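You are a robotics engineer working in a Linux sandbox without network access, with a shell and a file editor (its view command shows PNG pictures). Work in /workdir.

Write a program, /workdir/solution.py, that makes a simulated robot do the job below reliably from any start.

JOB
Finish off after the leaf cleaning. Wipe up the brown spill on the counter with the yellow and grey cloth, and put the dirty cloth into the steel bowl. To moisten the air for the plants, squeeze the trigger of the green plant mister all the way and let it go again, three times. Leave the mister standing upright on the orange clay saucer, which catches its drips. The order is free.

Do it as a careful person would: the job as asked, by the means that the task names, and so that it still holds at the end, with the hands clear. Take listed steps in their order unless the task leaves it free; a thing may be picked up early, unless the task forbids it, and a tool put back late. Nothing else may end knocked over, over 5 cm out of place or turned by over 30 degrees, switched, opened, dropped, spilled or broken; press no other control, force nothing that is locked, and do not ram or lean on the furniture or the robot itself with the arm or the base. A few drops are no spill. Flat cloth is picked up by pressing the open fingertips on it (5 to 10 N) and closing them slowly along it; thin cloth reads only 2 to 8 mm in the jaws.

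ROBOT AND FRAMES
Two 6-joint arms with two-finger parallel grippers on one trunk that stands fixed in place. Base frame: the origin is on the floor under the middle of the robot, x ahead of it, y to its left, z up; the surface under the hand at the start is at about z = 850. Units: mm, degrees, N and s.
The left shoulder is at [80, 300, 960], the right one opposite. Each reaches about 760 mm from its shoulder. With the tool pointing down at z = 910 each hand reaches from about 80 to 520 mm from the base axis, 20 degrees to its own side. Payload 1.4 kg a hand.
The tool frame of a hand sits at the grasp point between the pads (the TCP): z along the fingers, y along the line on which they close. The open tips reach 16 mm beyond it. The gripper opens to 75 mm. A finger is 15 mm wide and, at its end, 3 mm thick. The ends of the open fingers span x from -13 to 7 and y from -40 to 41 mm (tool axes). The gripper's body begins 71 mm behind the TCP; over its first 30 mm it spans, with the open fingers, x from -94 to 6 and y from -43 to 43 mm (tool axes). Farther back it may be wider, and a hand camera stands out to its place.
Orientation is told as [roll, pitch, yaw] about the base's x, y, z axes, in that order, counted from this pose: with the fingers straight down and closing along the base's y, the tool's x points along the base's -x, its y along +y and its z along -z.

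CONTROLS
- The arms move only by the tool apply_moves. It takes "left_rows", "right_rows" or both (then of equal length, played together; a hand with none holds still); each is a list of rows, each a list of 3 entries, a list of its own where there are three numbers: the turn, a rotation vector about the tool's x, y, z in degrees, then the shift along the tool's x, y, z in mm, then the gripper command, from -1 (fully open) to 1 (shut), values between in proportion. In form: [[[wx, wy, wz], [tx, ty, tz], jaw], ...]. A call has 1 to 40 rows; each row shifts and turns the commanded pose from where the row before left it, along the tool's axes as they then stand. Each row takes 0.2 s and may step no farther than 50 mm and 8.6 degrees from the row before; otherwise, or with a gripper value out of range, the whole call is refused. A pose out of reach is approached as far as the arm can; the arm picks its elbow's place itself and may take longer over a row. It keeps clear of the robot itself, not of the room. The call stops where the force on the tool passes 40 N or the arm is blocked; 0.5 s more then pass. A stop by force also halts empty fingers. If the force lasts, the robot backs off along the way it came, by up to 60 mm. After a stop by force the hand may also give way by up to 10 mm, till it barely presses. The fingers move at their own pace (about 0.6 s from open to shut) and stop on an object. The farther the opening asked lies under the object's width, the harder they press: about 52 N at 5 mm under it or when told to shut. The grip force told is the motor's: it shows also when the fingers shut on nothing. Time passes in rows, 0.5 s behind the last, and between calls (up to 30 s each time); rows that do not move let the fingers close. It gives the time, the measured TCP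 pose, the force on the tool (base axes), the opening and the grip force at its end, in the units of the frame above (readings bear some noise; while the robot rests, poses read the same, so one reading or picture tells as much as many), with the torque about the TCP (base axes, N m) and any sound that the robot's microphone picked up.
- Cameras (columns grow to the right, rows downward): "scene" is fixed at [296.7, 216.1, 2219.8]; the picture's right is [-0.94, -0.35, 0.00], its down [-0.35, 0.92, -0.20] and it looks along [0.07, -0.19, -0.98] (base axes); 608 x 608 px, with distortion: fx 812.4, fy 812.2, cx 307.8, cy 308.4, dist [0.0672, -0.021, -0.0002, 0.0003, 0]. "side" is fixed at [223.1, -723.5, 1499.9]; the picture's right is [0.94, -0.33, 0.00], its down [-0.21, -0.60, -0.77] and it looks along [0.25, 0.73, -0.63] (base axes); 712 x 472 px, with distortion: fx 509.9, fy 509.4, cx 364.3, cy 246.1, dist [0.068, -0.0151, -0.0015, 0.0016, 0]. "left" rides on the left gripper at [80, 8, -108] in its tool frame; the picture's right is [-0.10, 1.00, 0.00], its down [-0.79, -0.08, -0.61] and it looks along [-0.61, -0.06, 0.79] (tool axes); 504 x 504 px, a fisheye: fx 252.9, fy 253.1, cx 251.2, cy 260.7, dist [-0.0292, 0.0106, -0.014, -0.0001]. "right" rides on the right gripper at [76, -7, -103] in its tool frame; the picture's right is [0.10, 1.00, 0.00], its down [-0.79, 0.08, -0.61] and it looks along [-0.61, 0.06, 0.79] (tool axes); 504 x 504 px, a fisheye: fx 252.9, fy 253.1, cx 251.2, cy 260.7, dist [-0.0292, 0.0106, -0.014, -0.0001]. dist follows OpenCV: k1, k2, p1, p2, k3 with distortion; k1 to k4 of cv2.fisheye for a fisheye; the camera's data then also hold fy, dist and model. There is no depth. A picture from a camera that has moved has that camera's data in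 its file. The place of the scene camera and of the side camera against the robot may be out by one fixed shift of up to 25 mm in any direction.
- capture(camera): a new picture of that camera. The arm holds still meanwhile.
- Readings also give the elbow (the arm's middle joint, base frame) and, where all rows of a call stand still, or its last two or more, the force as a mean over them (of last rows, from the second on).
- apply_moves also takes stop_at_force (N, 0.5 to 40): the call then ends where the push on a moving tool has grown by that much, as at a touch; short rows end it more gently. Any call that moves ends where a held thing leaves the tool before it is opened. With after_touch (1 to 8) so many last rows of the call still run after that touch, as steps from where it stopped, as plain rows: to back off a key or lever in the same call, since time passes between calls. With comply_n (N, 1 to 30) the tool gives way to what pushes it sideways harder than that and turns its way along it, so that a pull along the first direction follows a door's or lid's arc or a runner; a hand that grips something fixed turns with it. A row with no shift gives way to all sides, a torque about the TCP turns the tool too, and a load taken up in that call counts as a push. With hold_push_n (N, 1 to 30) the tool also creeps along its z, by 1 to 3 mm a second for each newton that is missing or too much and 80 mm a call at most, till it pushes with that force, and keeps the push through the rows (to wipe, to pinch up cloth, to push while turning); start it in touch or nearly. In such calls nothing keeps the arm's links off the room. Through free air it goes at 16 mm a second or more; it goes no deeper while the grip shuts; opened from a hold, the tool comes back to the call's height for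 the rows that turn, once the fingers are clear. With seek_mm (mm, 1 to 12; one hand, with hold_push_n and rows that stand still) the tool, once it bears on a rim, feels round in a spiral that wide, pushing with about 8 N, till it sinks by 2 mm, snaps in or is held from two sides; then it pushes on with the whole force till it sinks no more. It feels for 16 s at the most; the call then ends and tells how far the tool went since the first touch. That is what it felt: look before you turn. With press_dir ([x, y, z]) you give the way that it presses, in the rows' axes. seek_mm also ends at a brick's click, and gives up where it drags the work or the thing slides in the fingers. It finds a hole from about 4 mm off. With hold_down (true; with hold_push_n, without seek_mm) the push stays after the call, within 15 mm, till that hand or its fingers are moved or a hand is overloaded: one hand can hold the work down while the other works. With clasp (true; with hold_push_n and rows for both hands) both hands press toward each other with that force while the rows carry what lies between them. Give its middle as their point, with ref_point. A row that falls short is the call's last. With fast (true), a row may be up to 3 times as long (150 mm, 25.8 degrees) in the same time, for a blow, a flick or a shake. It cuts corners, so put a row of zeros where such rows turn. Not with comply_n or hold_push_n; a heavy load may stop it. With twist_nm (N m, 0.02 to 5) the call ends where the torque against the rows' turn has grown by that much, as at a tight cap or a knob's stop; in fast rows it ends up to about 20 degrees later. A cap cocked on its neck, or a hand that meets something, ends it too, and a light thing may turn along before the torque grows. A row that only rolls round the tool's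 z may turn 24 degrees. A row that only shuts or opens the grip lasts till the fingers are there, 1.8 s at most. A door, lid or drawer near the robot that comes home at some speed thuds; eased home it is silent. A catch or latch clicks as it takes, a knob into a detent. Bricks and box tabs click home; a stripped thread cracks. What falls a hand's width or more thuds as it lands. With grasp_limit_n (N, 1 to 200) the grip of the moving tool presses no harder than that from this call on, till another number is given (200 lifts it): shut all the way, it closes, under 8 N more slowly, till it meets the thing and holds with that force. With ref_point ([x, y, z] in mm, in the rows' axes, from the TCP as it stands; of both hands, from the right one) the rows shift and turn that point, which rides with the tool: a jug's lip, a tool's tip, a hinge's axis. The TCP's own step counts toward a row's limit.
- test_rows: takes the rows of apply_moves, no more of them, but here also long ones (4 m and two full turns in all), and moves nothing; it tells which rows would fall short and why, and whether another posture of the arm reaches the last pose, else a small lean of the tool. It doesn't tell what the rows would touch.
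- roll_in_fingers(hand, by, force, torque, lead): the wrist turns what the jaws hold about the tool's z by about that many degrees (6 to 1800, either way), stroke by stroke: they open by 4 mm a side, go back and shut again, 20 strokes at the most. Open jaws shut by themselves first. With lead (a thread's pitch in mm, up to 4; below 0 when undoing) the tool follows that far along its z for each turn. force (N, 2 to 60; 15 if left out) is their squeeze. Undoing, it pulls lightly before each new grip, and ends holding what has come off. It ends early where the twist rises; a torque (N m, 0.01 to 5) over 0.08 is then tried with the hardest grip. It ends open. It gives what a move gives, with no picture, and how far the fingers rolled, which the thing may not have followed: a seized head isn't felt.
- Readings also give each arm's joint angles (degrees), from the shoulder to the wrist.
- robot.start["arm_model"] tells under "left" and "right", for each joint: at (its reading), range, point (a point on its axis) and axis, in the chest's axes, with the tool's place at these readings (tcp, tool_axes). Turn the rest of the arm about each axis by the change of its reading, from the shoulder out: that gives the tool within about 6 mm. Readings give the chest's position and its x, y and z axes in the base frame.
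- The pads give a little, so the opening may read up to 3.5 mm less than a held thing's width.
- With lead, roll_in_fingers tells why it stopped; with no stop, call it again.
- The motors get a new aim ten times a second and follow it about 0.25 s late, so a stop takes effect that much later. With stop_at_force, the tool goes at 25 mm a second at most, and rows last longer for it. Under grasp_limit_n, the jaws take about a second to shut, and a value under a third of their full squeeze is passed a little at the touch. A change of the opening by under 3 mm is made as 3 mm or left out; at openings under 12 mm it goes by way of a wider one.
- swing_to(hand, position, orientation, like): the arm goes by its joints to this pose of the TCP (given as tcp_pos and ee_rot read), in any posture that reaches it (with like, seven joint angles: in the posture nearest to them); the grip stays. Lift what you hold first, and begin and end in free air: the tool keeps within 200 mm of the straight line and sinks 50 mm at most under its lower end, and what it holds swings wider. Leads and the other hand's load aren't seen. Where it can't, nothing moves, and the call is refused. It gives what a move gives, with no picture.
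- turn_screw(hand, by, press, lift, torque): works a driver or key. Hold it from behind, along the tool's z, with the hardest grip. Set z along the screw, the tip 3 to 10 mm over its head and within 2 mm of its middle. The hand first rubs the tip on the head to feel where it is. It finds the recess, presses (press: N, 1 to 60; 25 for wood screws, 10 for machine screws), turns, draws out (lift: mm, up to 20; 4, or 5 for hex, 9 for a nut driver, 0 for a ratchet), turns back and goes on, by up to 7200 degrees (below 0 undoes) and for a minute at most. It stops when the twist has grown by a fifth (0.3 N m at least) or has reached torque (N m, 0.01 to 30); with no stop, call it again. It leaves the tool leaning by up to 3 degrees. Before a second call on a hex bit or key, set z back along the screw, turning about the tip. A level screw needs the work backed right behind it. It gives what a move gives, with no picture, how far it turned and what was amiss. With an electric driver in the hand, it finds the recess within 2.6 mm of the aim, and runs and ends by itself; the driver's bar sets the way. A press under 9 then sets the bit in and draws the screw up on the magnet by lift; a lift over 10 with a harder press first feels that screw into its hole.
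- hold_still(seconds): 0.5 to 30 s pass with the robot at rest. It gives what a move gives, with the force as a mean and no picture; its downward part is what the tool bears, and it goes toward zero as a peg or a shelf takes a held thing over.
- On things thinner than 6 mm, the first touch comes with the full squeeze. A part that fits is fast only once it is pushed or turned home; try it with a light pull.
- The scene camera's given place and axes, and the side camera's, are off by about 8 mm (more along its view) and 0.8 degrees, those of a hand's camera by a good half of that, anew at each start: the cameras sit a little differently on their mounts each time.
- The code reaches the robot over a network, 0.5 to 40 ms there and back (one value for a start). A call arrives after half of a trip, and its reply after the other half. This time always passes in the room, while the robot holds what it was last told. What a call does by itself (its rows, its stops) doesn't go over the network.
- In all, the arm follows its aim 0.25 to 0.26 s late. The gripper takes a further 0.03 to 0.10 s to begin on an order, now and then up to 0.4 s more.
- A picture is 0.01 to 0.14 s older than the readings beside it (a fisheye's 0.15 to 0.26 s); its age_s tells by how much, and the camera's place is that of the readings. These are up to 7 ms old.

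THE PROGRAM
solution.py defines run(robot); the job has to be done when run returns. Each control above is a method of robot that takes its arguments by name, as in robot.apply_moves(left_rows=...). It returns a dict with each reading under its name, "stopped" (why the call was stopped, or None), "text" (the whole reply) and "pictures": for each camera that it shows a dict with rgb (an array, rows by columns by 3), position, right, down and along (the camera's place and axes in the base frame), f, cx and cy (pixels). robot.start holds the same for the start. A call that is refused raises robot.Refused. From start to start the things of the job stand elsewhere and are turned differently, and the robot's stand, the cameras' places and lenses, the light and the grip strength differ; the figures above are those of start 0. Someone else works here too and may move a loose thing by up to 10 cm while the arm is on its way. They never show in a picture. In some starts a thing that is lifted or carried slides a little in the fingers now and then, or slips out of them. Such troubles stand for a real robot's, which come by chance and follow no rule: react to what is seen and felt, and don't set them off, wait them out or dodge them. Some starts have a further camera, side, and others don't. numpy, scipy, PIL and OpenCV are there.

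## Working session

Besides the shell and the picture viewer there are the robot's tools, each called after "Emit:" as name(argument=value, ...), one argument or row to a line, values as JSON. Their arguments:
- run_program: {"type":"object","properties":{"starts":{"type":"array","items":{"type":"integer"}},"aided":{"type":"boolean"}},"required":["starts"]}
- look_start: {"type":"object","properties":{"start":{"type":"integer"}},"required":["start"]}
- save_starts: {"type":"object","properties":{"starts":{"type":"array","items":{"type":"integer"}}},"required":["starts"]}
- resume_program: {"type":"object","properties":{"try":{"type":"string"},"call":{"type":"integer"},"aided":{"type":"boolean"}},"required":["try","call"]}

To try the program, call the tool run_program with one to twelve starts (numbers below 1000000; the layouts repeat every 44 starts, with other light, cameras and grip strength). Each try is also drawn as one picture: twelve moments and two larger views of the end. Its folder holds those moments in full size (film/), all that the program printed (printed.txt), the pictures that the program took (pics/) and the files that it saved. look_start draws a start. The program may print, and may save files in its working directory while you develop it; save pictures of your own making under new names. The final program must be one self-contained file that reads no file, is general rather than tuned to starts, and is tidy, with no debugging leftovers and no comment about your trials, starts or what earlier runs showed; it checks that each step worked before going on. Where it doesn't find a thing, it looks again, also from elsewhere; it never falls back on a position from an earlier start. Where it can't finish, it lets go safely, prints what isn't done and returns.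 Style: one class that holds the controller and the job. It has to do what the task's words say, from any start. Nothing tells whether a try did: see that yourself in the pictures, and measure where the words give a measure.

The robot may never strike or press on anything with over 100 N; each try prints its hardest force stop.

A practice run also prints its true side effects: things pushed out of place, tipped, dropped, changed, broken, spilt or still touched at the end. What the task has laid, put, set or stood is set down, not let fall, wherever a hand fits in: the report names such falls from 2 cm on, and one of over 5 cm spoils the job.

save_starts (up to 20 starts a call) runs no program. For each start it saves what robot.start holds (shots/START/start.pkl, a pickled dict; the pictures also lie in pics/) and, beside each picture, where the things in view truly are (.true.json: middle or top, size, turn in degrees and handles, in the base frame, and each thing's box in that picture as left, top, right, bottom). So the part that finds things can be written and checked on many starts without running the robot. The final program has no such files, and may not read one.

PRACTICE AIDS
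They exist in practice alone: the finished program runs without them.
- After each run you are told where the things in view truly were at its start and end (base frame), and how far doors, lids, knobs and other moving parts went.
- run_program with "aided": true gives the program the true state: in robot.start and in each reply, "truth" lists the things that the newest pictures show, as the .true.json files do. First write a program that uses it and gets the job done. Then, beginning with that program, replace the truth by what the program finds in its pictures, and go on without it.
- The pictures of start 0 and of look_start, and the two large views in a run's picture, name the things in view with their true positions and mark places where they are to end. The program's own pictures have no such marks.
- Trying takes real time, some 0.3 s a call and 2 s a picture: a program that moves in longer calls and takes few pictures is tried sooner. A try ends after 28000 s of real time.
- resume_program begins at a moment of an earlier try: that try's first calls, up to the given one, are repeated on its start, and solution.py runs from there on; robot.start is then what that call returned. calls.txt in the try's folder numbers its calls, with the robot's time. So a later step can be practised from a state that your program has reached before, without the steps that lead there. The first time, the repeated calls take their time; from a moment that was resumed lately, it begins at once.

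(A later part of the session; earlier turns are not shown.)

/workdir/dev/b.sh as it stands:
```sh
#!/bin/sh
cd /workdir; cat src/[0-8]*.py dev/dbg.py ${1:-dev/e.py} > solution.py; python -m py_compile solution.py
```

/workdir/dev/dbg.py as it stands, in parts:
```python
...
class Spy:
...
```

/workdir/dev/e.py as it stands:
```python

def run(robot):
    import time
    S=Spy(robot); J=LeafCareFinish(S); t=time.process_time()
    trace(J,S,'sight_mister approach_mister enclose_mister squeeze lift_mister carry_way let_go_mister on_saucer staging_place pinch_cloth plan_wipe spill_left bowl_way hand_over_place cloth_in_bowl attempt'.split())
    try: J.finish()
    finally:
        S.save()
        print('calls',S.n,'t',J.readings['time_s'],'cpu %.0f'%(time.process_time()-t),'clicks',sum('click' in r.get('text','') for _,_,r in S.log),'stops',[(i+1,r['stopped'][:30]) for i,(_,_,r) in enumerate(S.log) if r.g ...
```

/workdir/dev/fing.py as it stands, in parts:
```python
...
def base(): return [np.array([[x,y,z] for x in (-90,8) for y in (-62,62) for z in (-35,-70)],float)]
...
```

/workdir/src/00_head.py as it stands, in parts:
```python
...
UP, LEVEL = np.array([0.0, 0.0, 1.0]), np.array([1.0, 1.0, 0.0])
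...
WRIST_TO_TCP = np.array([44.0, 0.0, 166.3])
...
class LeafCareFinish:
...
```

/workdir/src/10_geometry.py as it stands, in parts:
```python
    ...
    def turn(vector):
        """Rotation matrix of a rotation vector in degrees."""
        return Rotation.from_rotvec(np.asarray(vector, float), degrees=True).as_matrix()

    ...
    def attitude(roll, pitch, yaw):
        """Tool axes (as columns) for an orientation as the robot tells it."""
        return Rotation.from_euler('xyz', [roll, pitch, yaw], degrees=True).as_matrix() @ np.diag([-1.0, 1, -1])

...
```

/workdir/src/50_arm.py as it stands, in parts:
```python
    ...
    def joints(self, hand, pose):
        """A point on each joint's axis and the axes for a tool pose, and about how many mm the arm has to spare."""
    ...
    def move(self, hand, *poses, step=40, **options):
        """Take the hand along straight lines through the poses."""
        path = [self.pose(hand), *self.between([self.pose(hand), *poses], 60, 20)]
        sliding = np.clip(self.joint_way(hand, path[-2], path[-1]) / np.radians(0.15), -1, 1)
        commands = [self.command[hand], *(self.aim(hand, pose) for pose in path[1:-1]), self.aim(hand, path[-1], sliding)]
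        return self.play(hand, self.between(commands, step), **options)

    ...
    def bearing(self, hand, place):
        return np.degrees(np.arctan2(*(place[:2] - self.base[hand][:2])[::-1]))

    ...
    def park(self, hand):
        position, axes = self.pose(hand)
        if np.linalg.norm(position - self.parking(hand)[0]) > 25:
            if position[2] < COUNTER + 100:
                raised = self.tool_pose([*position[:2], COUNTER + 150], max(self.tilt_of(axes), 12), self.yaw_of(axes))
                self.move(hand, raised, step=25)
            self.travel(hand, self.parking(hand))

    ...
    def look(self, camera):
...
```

View /workdir/dev/m.png

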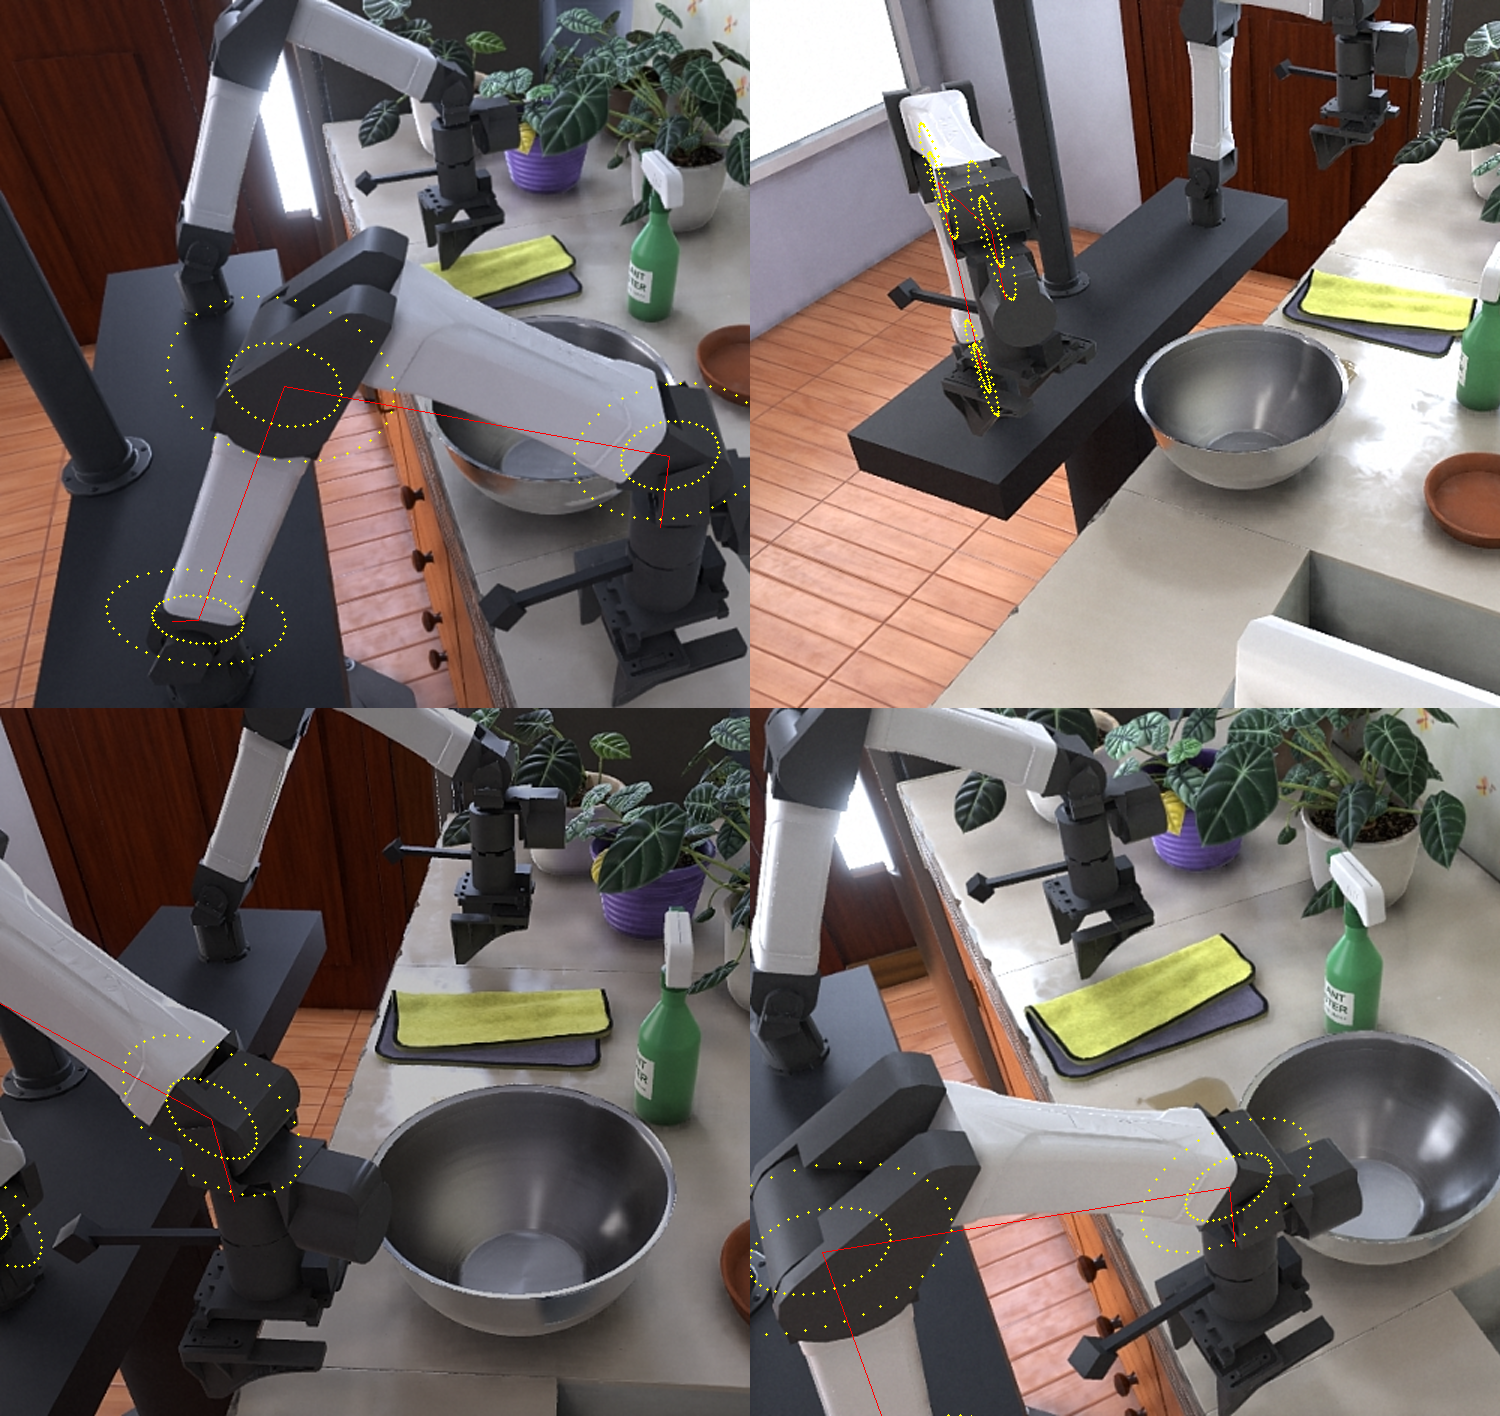

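```bash
cd /workdir && cat > dev/e2.py <<'EOF'

def run(robot):
    S=Spy(robot); J=LeafCareFinish(S); h=RIGHT
    J.bowl=np.r_[S.T['steel mixing bowl']['centre'][:2],850.]
    J.park(h); J.park(LEFT); J.look('scene')
    def bowl(): t=S.T['steel mixing bowl']; return np.r_[t['centre'],t['tilt']]
    for span,pitch in ((511,0),(495,0),(470,0),(440,0),(470,12)):
        B=bowl(); yaw=J.bearing(h,B); o=J.turn(yaw*UP)[:,0]; D=np.linalg.norm((B[:3]-J.base[h])[:2])
        def pose(z):
            R=J.attitude(0,-90-pitch,yaw); bend=J.base[h]+o*(20+np.sqrt(span**2-(z-960)**2))+(z-960)*UP
            return bend+R[:,2]*74+R@WRIST_TO_TCP,R
        J.move(h,pose(1200),step=30); J.move(h,pose(1130),step=15)
        for z in range(1120,960,-6):
            r=J.move(h,pose(z),step=6)
            if abs(bowl()-B).max()>=1 or r['stopped']: break
        pts=J.joints(h,J.pose(h))[0]; f=lambda p:np.array([(p-J.base[h])@o,p[2]-975])
        print(span,pitch,'z',z,'rims',round(D-130),round(D+130),'elbow',f(np.array(J.readings['right_elbow'])),'bend',f(pts[3]),'wrist',f(pts[4]),'tcp',f(J.pose(h)[0]),bowl()-B,(r['stopped'] or '')[30:90])
        J.look('side'); J.move(h,pose(1200),step=20); J.look('scene')
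EOF
dev/b.sh dev/e2.py
```

```text
(no output)
```

Emit:
run_program(
  starts=[26,31,20],
  aided=true,
)

```text
start 26: the program ran to its end; ended at 131 s after 131 calls; force stops 0; side effects: none; picture: runs/015_start26/film.png
truly, at the start (base frame, mm): microfibre cloth middle [457.0, 190.0, 856.0], its own corners [[582.0, 112.0, 853.0], [598.0, 179.0, 858.0], [346.0, 129.0, 859.0], [323.0, 117.0, 854.0]], 57% lying open; steel mixing bowl middle [400.0, -216.0, 912.0], turned -175.0 degrees; trigger of the mister middle [660.0, 79.0, 1030.0], turned to -0.0 degrees (shut 0.0, open 20.0); plant mister middle [660.0, 40.0, 931.0], turned -90.0 degrees; plant saucer middle [800.0, -143.0, 864.0], turned 53.0 degrees; mid-height leaf at the front of the middle plant middle [543.0, 451.0, 1011.0], turned to 0.0 degrees (shut 0.0, open 55.0); wilted leaf middle [608.0, 420.0, 975.0], turned -90.0 degrees; largest low leaf at the front of the middle plant middle [560.0, 486.0, 988.0], turned to 0.0 degrees (shut 0.0, open 55.0); mid-height leaf at the front right of the middle p middle [624.0, 410.0, 1004.0], turned to 0.3 degrees (shut 0.0, open 55.0); long leaf of the back plant middle [630.0, 280.0, 1054.0], turned to 0.4 degrees (shut 0.0, open 55.0); stalk of the mid-height leaf at the front of the m middle [595.0, 479.0, 1003.0], turned to 0.1 degrees (shut 0.0, open -45.0); stalk of the largest low leaf at the front of the  middle [602.0, 488.0, 979.0], turned to 0.0 degrees (shut 0.0, open -45.0); second largest low leaf at the front of the middle middle [578.0, 513.0, 982.0], turned to -0.0 degrees (shut 0.0, open 55.0); smallest low leaf at the front of the middle plant middle [621.0, 470.0, 984.0], turned to 0.0 degrees (shut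 0.0, open 55.0); stalk of the mid-height leaf at the front right of middle [635.0, 451.0, 989.0], turned to 0.0 degrees (shut 0.0, open -45.0); stalk of the smallest low leaf at the front of the middle [631.0, 478.0, 973.0], turned to -0.0 degrees (shut 0.0, open 45.0)
truly, at the end (base frame, mm): microfibre cloth middle [457.0, 190.0, 856.0], its own corners [[582.0, 112.0, 853.0], [598.0, 179.0, 858.0], [346.0, 129.0, 859.0], [323.0, 117.0, 854.0]], 57% lying open; steel mixing bowl middle [399.0, -216.0, 912.0], turned -175.0 degrees; trigger of the mister middle [660.0, 79.0, 1030.0], turned to -0.0 degrees (shut 0.0, open 20.0); plant mister middle [660.0, 40.0, 931.0], turned -90.0 degrees; plant saucer middle [800.0, -143.0, 864.0], turned 53.0 degrees; spray head of the mister middle [660.0, 49.0, 966.0], turned -90.0 degrees; mid-height leaf at the front of the middle plant middle [543.0, 451.0, 1011.0], turned to 0.0 degrees (shut 0.0, open 55.0); dark leaf of the left plant middle [501.0, 563.0, 1040.0], turned to 0.8 degrees (shut 0.0, open 55.0); largest low leaf at the front of the middle plant middle [560.0, 486.0, 988.0], turned to 0.0 degrees (shut 0.0, open 55.0); wilted leaf middle [608.0, 420.0, 975.0], turned -90.0 degrees; high leaf at the front of the middle plant middle [569.0, 521.0, 1029.0], turned to 0.1 degrees (shut 0.0, open 55.0); stalk of the mid-height leaf at the front of the m middle [595.0, 479.0, 1003.0], turned to 0.1 degrees (shut 0.0, open -45.0); second largest low leaf at the front of the middle middle [578.0, 513.0, 982.0], turned to -0.0 degrees (shut 0.0, open 55.0); mid-height leaf at the front right of the middle p middle [624.0, 410.0, 1004.0], turned to 0.3 degrees (shut 0.0, open 55.0); stalk of the largest low leaf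 at the front of the  middle [602.0, 488.0, 979.0], turned to 0.0 degrees (shut 0.0, open -45.0); long leaf of the back plant middle [630.0, 280.0, 1054.0], turned to 0.4 degrees (shut 0.0, open 55.0)
truly, parts that move: trigger of the mister turns from 0 (shut) to 20 (open) degrees: -0 at the start, -0 to -0 on the way, -0 at the end; mid-height leaf at the front of the middle plant turns from 0 (shut) to 55 (open) degrees: 0 at the start, 0 to 0 on the way, 0 at the end; largest low leaf at the front of the middle plant turns from 0 (shut) to 55 (open) degrees: 0 at the start, 0 to 0 on the way, 0 at the end; mid-height leaf at the front right of the middle p turns from 0 (shut) to 55 (open) degrees: 0.3 at the start, 0.3 to 0.3 on the way, 0.3 at the end; long leaf of the back plant turns from 0 (shut) to 55 (open) degrees: 0.4 at the start, 0.4 to 0.4 on the way, 0.4 at the end; stalk of the mid-height leaf at the front of the m turns from 0 (shut) to -45 (open) degrees: 0.1 at the start, 0.1 to 0.1 on the way, 0.1 at the end; stalk of the largest low leaf at the front of the  turns from 0 (shut) to -45 (open) degrees: 0 at the start, 0 to 0 on the way, 0 at the end; second largest low leaf at the front of the middle turns from 0 (shut) to 55 (open) degrees: -0 at the start, -0 to -0 on the way, -0 at the end
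511 0 z 994 rims 220 480 elbow [277.1  43. ] bend [529.5  30.4] wrist [603.4  31.8] tcp [770.6  -9. ] [0. 0. 1. 0.] 
495 0 z 1000 rims 220 480 elbow [265.6  81.9] bend [513.5  35.1] wrist [587.4  36.5] tcp [754.6  -4.3] [0. 0. 1. 0.] 
470 0 z 1012 rims 219 479 elbow [246.5 120.1] bend [486.8  42.9] wrist [560.8  43.4] tcp [727.4   0.5] [0. 0. 1. 0.] 
440 0 z 1006 rims 219 479 elbow [229.9 144.8] bend [457.4  36.7] wrist [531.4  37.7] tcp [698.3  -4. ] [0. 0. 1. 0.] 
470 12 z 1012 rims 219 479 elbow [246.3 119.9] bend [486.6  42.7] wrist [558.8  58.8] tcp [730.7  51.8] [0. 0. 1. 0.]

start 31: the program ran to its end; ended at 124 s after 121 calls; force stops 0; side effects: none; picture: runs/015_start31/film.png
truly, at the start (base frame, mm): microfibre cloth middle [457.0, 90.0, 856.0], its own corners [[582.0, 12.0, 853.0], [598.0, 79.0, 858.0], [346.0, 29.0, 859.0], [323.0, 17.0, 854.0]], 57% lying open; steel mixing bowl middle [450.0, -320.0, 912.0], turned -90.0 degrees; trigger of the mister middle [660.0, -21.0, 1030.0], turned to -0.0 degrees (shut 0.0, open 20.0); plant mister middle [660.0, -60.0, 931.0], turned -90.0 degrees; plant saucer middle [832.0, -219.0, 864.0], turned -114.0 degrees; low leaf at the front right of the left plant middle [380.0, 509.0, 952.0], turned to 0.5 degrees (shut 0.0, open 55.0); mid-height leaf at the front of the middle plant middle [543.0, 351.0, 1011.0], turned to 0.0 degrees (shut 0.0, open 55.0); dark leaf of the left plant middle [501.0, 463.0, 1040.0], turned to 0.8 degrees (shut 0.0, open 55.0); mid-height leaf at the front right of the left pla middle [439.0, 531.0, 1027.0], turned to 0.0 degrees (shut 0.0, open 55.0); largest low leaf at the front of the middle plant middle [560.0, 386.0, 988.0], turned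 to 0.0 degrees (shut 0.0, open 55.0); high leaf at the front of the middle plant middle [569.0, 421.0, 1029.0], turned to 0.1 degrees (shut 0.0, open 55.0); wilted leaf middle [608.0, 320.0, 975.0], turned -90.0 degrees; smaller high leaf at the front of the left plant middle [386.0, 583.0, 1077.0], turned to 0.1 degrees (shut 0.0, open 55.0); stalk of the mid-height leaf at the front of the m middle [595.0, 379.0, 1003.0], turned to 0.1 degrees (shut 0.0, open -45.0); stalk of the largest low leaf at the front of the  middle [602.0, 388.0, 979.0], turned to 0.0 degrees (shut 0.0, open -45.0); stalk of the low leaf at the front right of the le middle [472.0, 564.0, 985.0], turned to 0.2 degrees (shut 0.0, open -45.0)
truly, at the end (base frame, mm): microfibre cloth middle [457.0, 90.0, 856.0], its own corners [[582.0, 12.0, 853.0], [598.0, 79.0, 858.0], [346.0, 29.0, 859.0], [323.0, 17.0, 854.0]], 57% lying open; steel mixing bowl middle [450.0, -320.0, 912.0], turned -90.0 degrees; trigger of the mister middle [660.0, -21.0, 1030.0], turned to -0.0 degrees (shut 0.0, open 20.0); plant mister middle [660.0, -60.0, 931.0], turned -90.0 degrees; plant saucer middle [832.0, -219.0, 864.0], turned -114.0 degrees; low leaf at the front right of the left plant middle [380.0, 509.0, 952.0], turned to 0.5 degrees (shut 0.0, open 55.0); mid-height leaf at the front right of the left pla middle [439.0, 531.0, 1027.0], turned to 0.0 degrees (shut 0.0, open 55.0); dark leaf of the left plant middle [501.0, 463.0, 1040.0], turned to 0.8 degrees (shut 0.0, open 55.0); smaller high leaf at the front of the left plant middle [386.0, 583.0, 1077.0], turned to 0.1 degrees (shut 0.0, open 55.0); mid-height leaf at the front of the middle plant middle [543.0, 351.0, 1011.0], turned to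 0.0 degrees (shut 0.0, open 55.0); high leaf at the front of the middle plant middle [569.0, 421.0, 1029.0], turned to 0.1 degrees (shut 0.0, open 55.0); stalk of the low leaf at the front right of the le middle [472.0, 564.0, 985.0], turned to 0.2 degrees (shut 0.0, open -45.0); larger high leaf at the front of the left plant middle [472.0, 588.0, 1076.0], turned to 0.3 degrees (shut 0.0, open 55.0); stalk of the smaller high leaf at the front of the middle [476.0, 593.0, 1037.0], turned to 0.1 degrees (shut 0.0, open -45.0); stalk of the dark leaf of the left plant middle [534.0, 539.0, 1023.0], turned to 0.2 degrees (shut 0.0, open -45.0); wilted leaf middle [608.0, 320.0, 975.0], turned -90.0 degrees
truly, parts that move: trigger of the mister turns from 0 (shut) to 20 (open) degrees: -0 at the start, -0 to -0 on the way, -0 at the end; low leaf at the front right of the left plant turns from 0 (shut) to 55 (open) degrees: 0.5 at the start, 0.5 to 0.5 on the way, 0.5 at the end; mid-height leaf at the front of the middle plant turns from 0 (shut) to 55 (open) degrees: 0 at the start, 0 to 0 on the way, 0 at the end; dark leaf of the left plant turns from 0 (shut) to 55 (open) degrees: 0.8 at the start, 0.8 to 0.8 on the way, 0.8 at the end; mid-height leaf at the front right of the left pla turns from 0 (shut) to 55 (open) degrees: 0 at the start, 0 to 0 on the way, 0 at the end; largest low leaf at the front of the middle plant turns from 0 (shut) to 55 (open) degrees: 0 at the start, 0 to 0 on the way, 0 at the end; high leaf at the front of the middle plant turns from 0 (shut) to 55 (open) degrees: 0.1 at the start, 0.1 to 0.1 on the way, 0.1 at the end; smaller high leaf at the front of the left plant turns from 0 (shut) to 55 (open) degrees: 0.1 at the start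, 0.1 to 0.1 on the way, 0.1 at the end
511 0 z 1048 rims 260 520 elbow [270.3  69. ] bend [522.3  81.7] wrist [596.3  83.6] tcp [763.7  44. ] [0. 0. 1. 0.] 
495 0 z 1012 rims 260 520 elbow [263.3  88. ] bend [511.4  44.6] wrist [585.4  45.1] tcp [752.    2.3] [0. 0. 1. 0.] 
470 0 z 1012 rims 260 520 elbow [247.1 118.9] bend [487.1  40.3] wrist [561.1  40.9] tcp [727.7  -1.6] [0. 0. 1. 0.] 
440 0 z 994 rims 260 520 elbow [232.1 140.8] bend [458.1  28.5] wrist [532.1  30.9] tcp [699.7  -7.9] [0. 0. 1. 0.] 
470 12 z 1006 rims 260 520 elbow [248.3 116.9] bend [488.   38.1] wrist [560.2  54.4] tcp [732.1  48. ] [1. 0. 1. 1.]

start 20: the program ran to its end; ended at 119 s after 115 calls; force stops 0; side effects: none; picture: runs/015_start20/film.png
truly, at the start (base frame, mm): microfibre cloth middle [457.0, 140.0, 856.0], its own corners [[582.0, 62.0, 853.0], [598.0, 129.0, 858.0], [346.0, 79.0, 859.0], [323.0, 67.0, 854.0]], 57% lying open; steel mixing bowl middle [521.0, -265.0, 912.0], turned 88.0 degrees; trigger of the mister middle [660.0, 29.0, 1030.0], turned to -0.0 degrees (shut 0.0, open 20.0); plant mister middle [660.0, -10.0, 931.0], turned -90.0 degrees; plant saucer middle [772.0, -268.0, 864.0], turned 163.0 degrees; mid-height leaf at the front of the middle plant middle [543.0, 401.0, 1011.0], turned to 0.0 degrees (shut 0.0, open 55.0); wilted leaf middle [608.0, 370.0, 975.0], turned -90.0 degrees; largest low leaf at the front of the middle plant middle [560.0, 436.0, 988.0], turned to 0.0 degrees (shut 0.0, open 55.0); second largest low leaf at the front of the middle middle [578.0, 463.0, 982.0], turned to -0.0 degrees (shut 0.0, open 55.0); mid-height leaf at the front right of the middle p middle [624.0, 360.0, 1004.0], turned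 to 0.3 degrees (shut 0.0, open 55.0); stalk of the mid-height leaf at the front of the m middle [595.0, 429.0, 1003.0], turned to 0.1 degrees (shut 0.0, open -45.0); stalk of the largest low leaf at the front of the  middle [602.0, 438.0, 979.0], turned to 0.0 degrees (shut 0.0, open -45.0); low leaf at the front right of the left plant middle [380.0, 559.0, 952.0], turned to 0.5 degrees (shut 0.0, open 55.0); smallest low leaf at the front of the middle plant middle [621.0, 420.0, 984.0], turned to 0.0 degrees (shut 0.0, open 55.0); stalk of the second largest low leaf at the front  middle [611.0, 451.0, 977.0], turned to -0.0 degrees (shut 0.0, open -45.0); stalk of the mid-height leaf at the front right of middle [635.0, 401.0, 989.0], turned to 0.0 degrees (shut 0.0, open -45.0)
truly, at the end (base frame, mm): microfibre cloth middle [457.0, 140.0, 856.0], its own corners [[582.0, 62.0, 853.0], [598.0, 129.0, 858.0], [346.0, 79.0, 859.0], [323.0, 67.0, 854.0]], 57% lying open; steel mixing bowl middle [520.0, -265.0, 912.0], turned 88.0 degrees; trigger of the mister middle [660.0, 29.0, 1030.0], turned to -0.0 degrees (shut 0.0, open 20.0); plant mister middle [660.0, -10.0, 931.0], turned -90.0 degrees; plant saucer middle [790.0, -268.0, 864.0], turned 162.0 degrees; low leaf at the front right of the left plant middle [380.0, 559.0, 952.0], turned to 0.5 degrees (shut 0.0, open 55.0); dark leaf of the left plant middle [501.0, 513.0, 1040.0], turned to 0.8 degrees (shut 0.0, open 55.0); mid-height leaf at the front of the middle plant middle [543.0, 401.0, 1011.0], turned to 0.0 degrees (shut 0.0, open 55.0); mid-height leaf at the front right of the left pla middle [439.0, 581.0, 1027.0], turned to 0.0 degrees (shut 0.0, open 55.0); largest low leaf at the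 front of the middle plant middle [560.0, 436.0, 988.0], turned to 0.0 degrees (shut 0.0, open 55.0); smaller high leaf at the front of the left plant middle [386.0, 633.0, 1077.0], turned to 0.1 degrees (shut 0.0, open 55.0); high leaf at the front of the middle plant middle [569.0, 471.0, 1029.0], turned to 0.1 degrees (shut 0.0, open 55.0); spray head of the mister middle [660.0, -1.0, 966.0], turned -90.0 degrees; second largest low leaf at the front of the middle middle [578.0, 463.0, 982.0], turned to -0.0 degrees (shut 0.0, open 55.0); wilted leaf middle [608.0, 370.0, 975.0], turned -90.0 degrees; stalk of the mid-height leaf at the front of the m middle [595.0, 429.0, 1003.0], turned to 0.1 degrees (shut 0.0, open -45.0)
truly, parts that move: trigger of the mister turns from 0 (shut) to 20 (open) degrees: -0 at the start, -0 to -0 on the way, -0 at the end; mid-height leaf at the front of the middle plant turns from 0 (shut) to 55 (open) degrees: 0 at the start, 0 to 0 on the way, 0 at the end; largest low leaf at the front of the middle plant turns from 0 (shut) to 55 (open) degrees: 0 at the start, 0 to 0 on the way, 0 at the end; second largest low leaf at the front of the middle turns from 0 (shut) to 55 (open) degrees: -0 at the start, -0 to -0 on the way, -0 at the end; mid-height leaf at the front right of the middle p turns from 0 (shut) to 55 (open) degrees: 0.3 at the start, 0.3 to 0.3 on the way, 0.3 at the end; stalk of the mid-height leaf at the front of the m turns from 0 (shut) to -45 (open) degrees: 0.1 at the start, 0.1 to 0.1 on the way, 0.1 at the end; stalk of the largest low leaf at the front of the  turns from 0 (shut) to -45 (open) degrees: 0 at the start, 0 to 0 on the way, 0 at the end; low leaf at the front right of the left plant turns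 from 0 (shut) to 55 (open) degrees: 0.5 at the start, 0.5 to 0.5 on the way, 0.5 at the end
511 0 z 976 rims 332 592 elbow [278.8  37.9] bend [530.8  26.3] wrist [604.3  34.5] tcp [774.5   9.3] [0. 0. 1. 0.] 
495 0 z 964 rims 332 592 elbow [267.7  76.9] bend [515.6  31.6] wrist [588.9  41.5] tcp [759.6  20.2] [0. 0. 0. 0.] 
470 0 z 1120 rims 331 591 elbow [209.7 169. ] bend [461.2 148. ] wrist [535.2 149.2] tcp [702.1 107.8] [1. 0. 1. 0.] 
440 0 z 1084 rims 331 591 elbow [197.6 180. ] bend [441.3 113. ] wrist [515.3 112.8] tcp [681.4  68.2] [0. 0. 1. 0.] 
470 12 z 976 rims 331 591 elbow [254.8 104.9] bend [489.6  12. ] wrist [561.4  29.9] tcp [733.4  27.4] [1. 0. 1. 0.]
```

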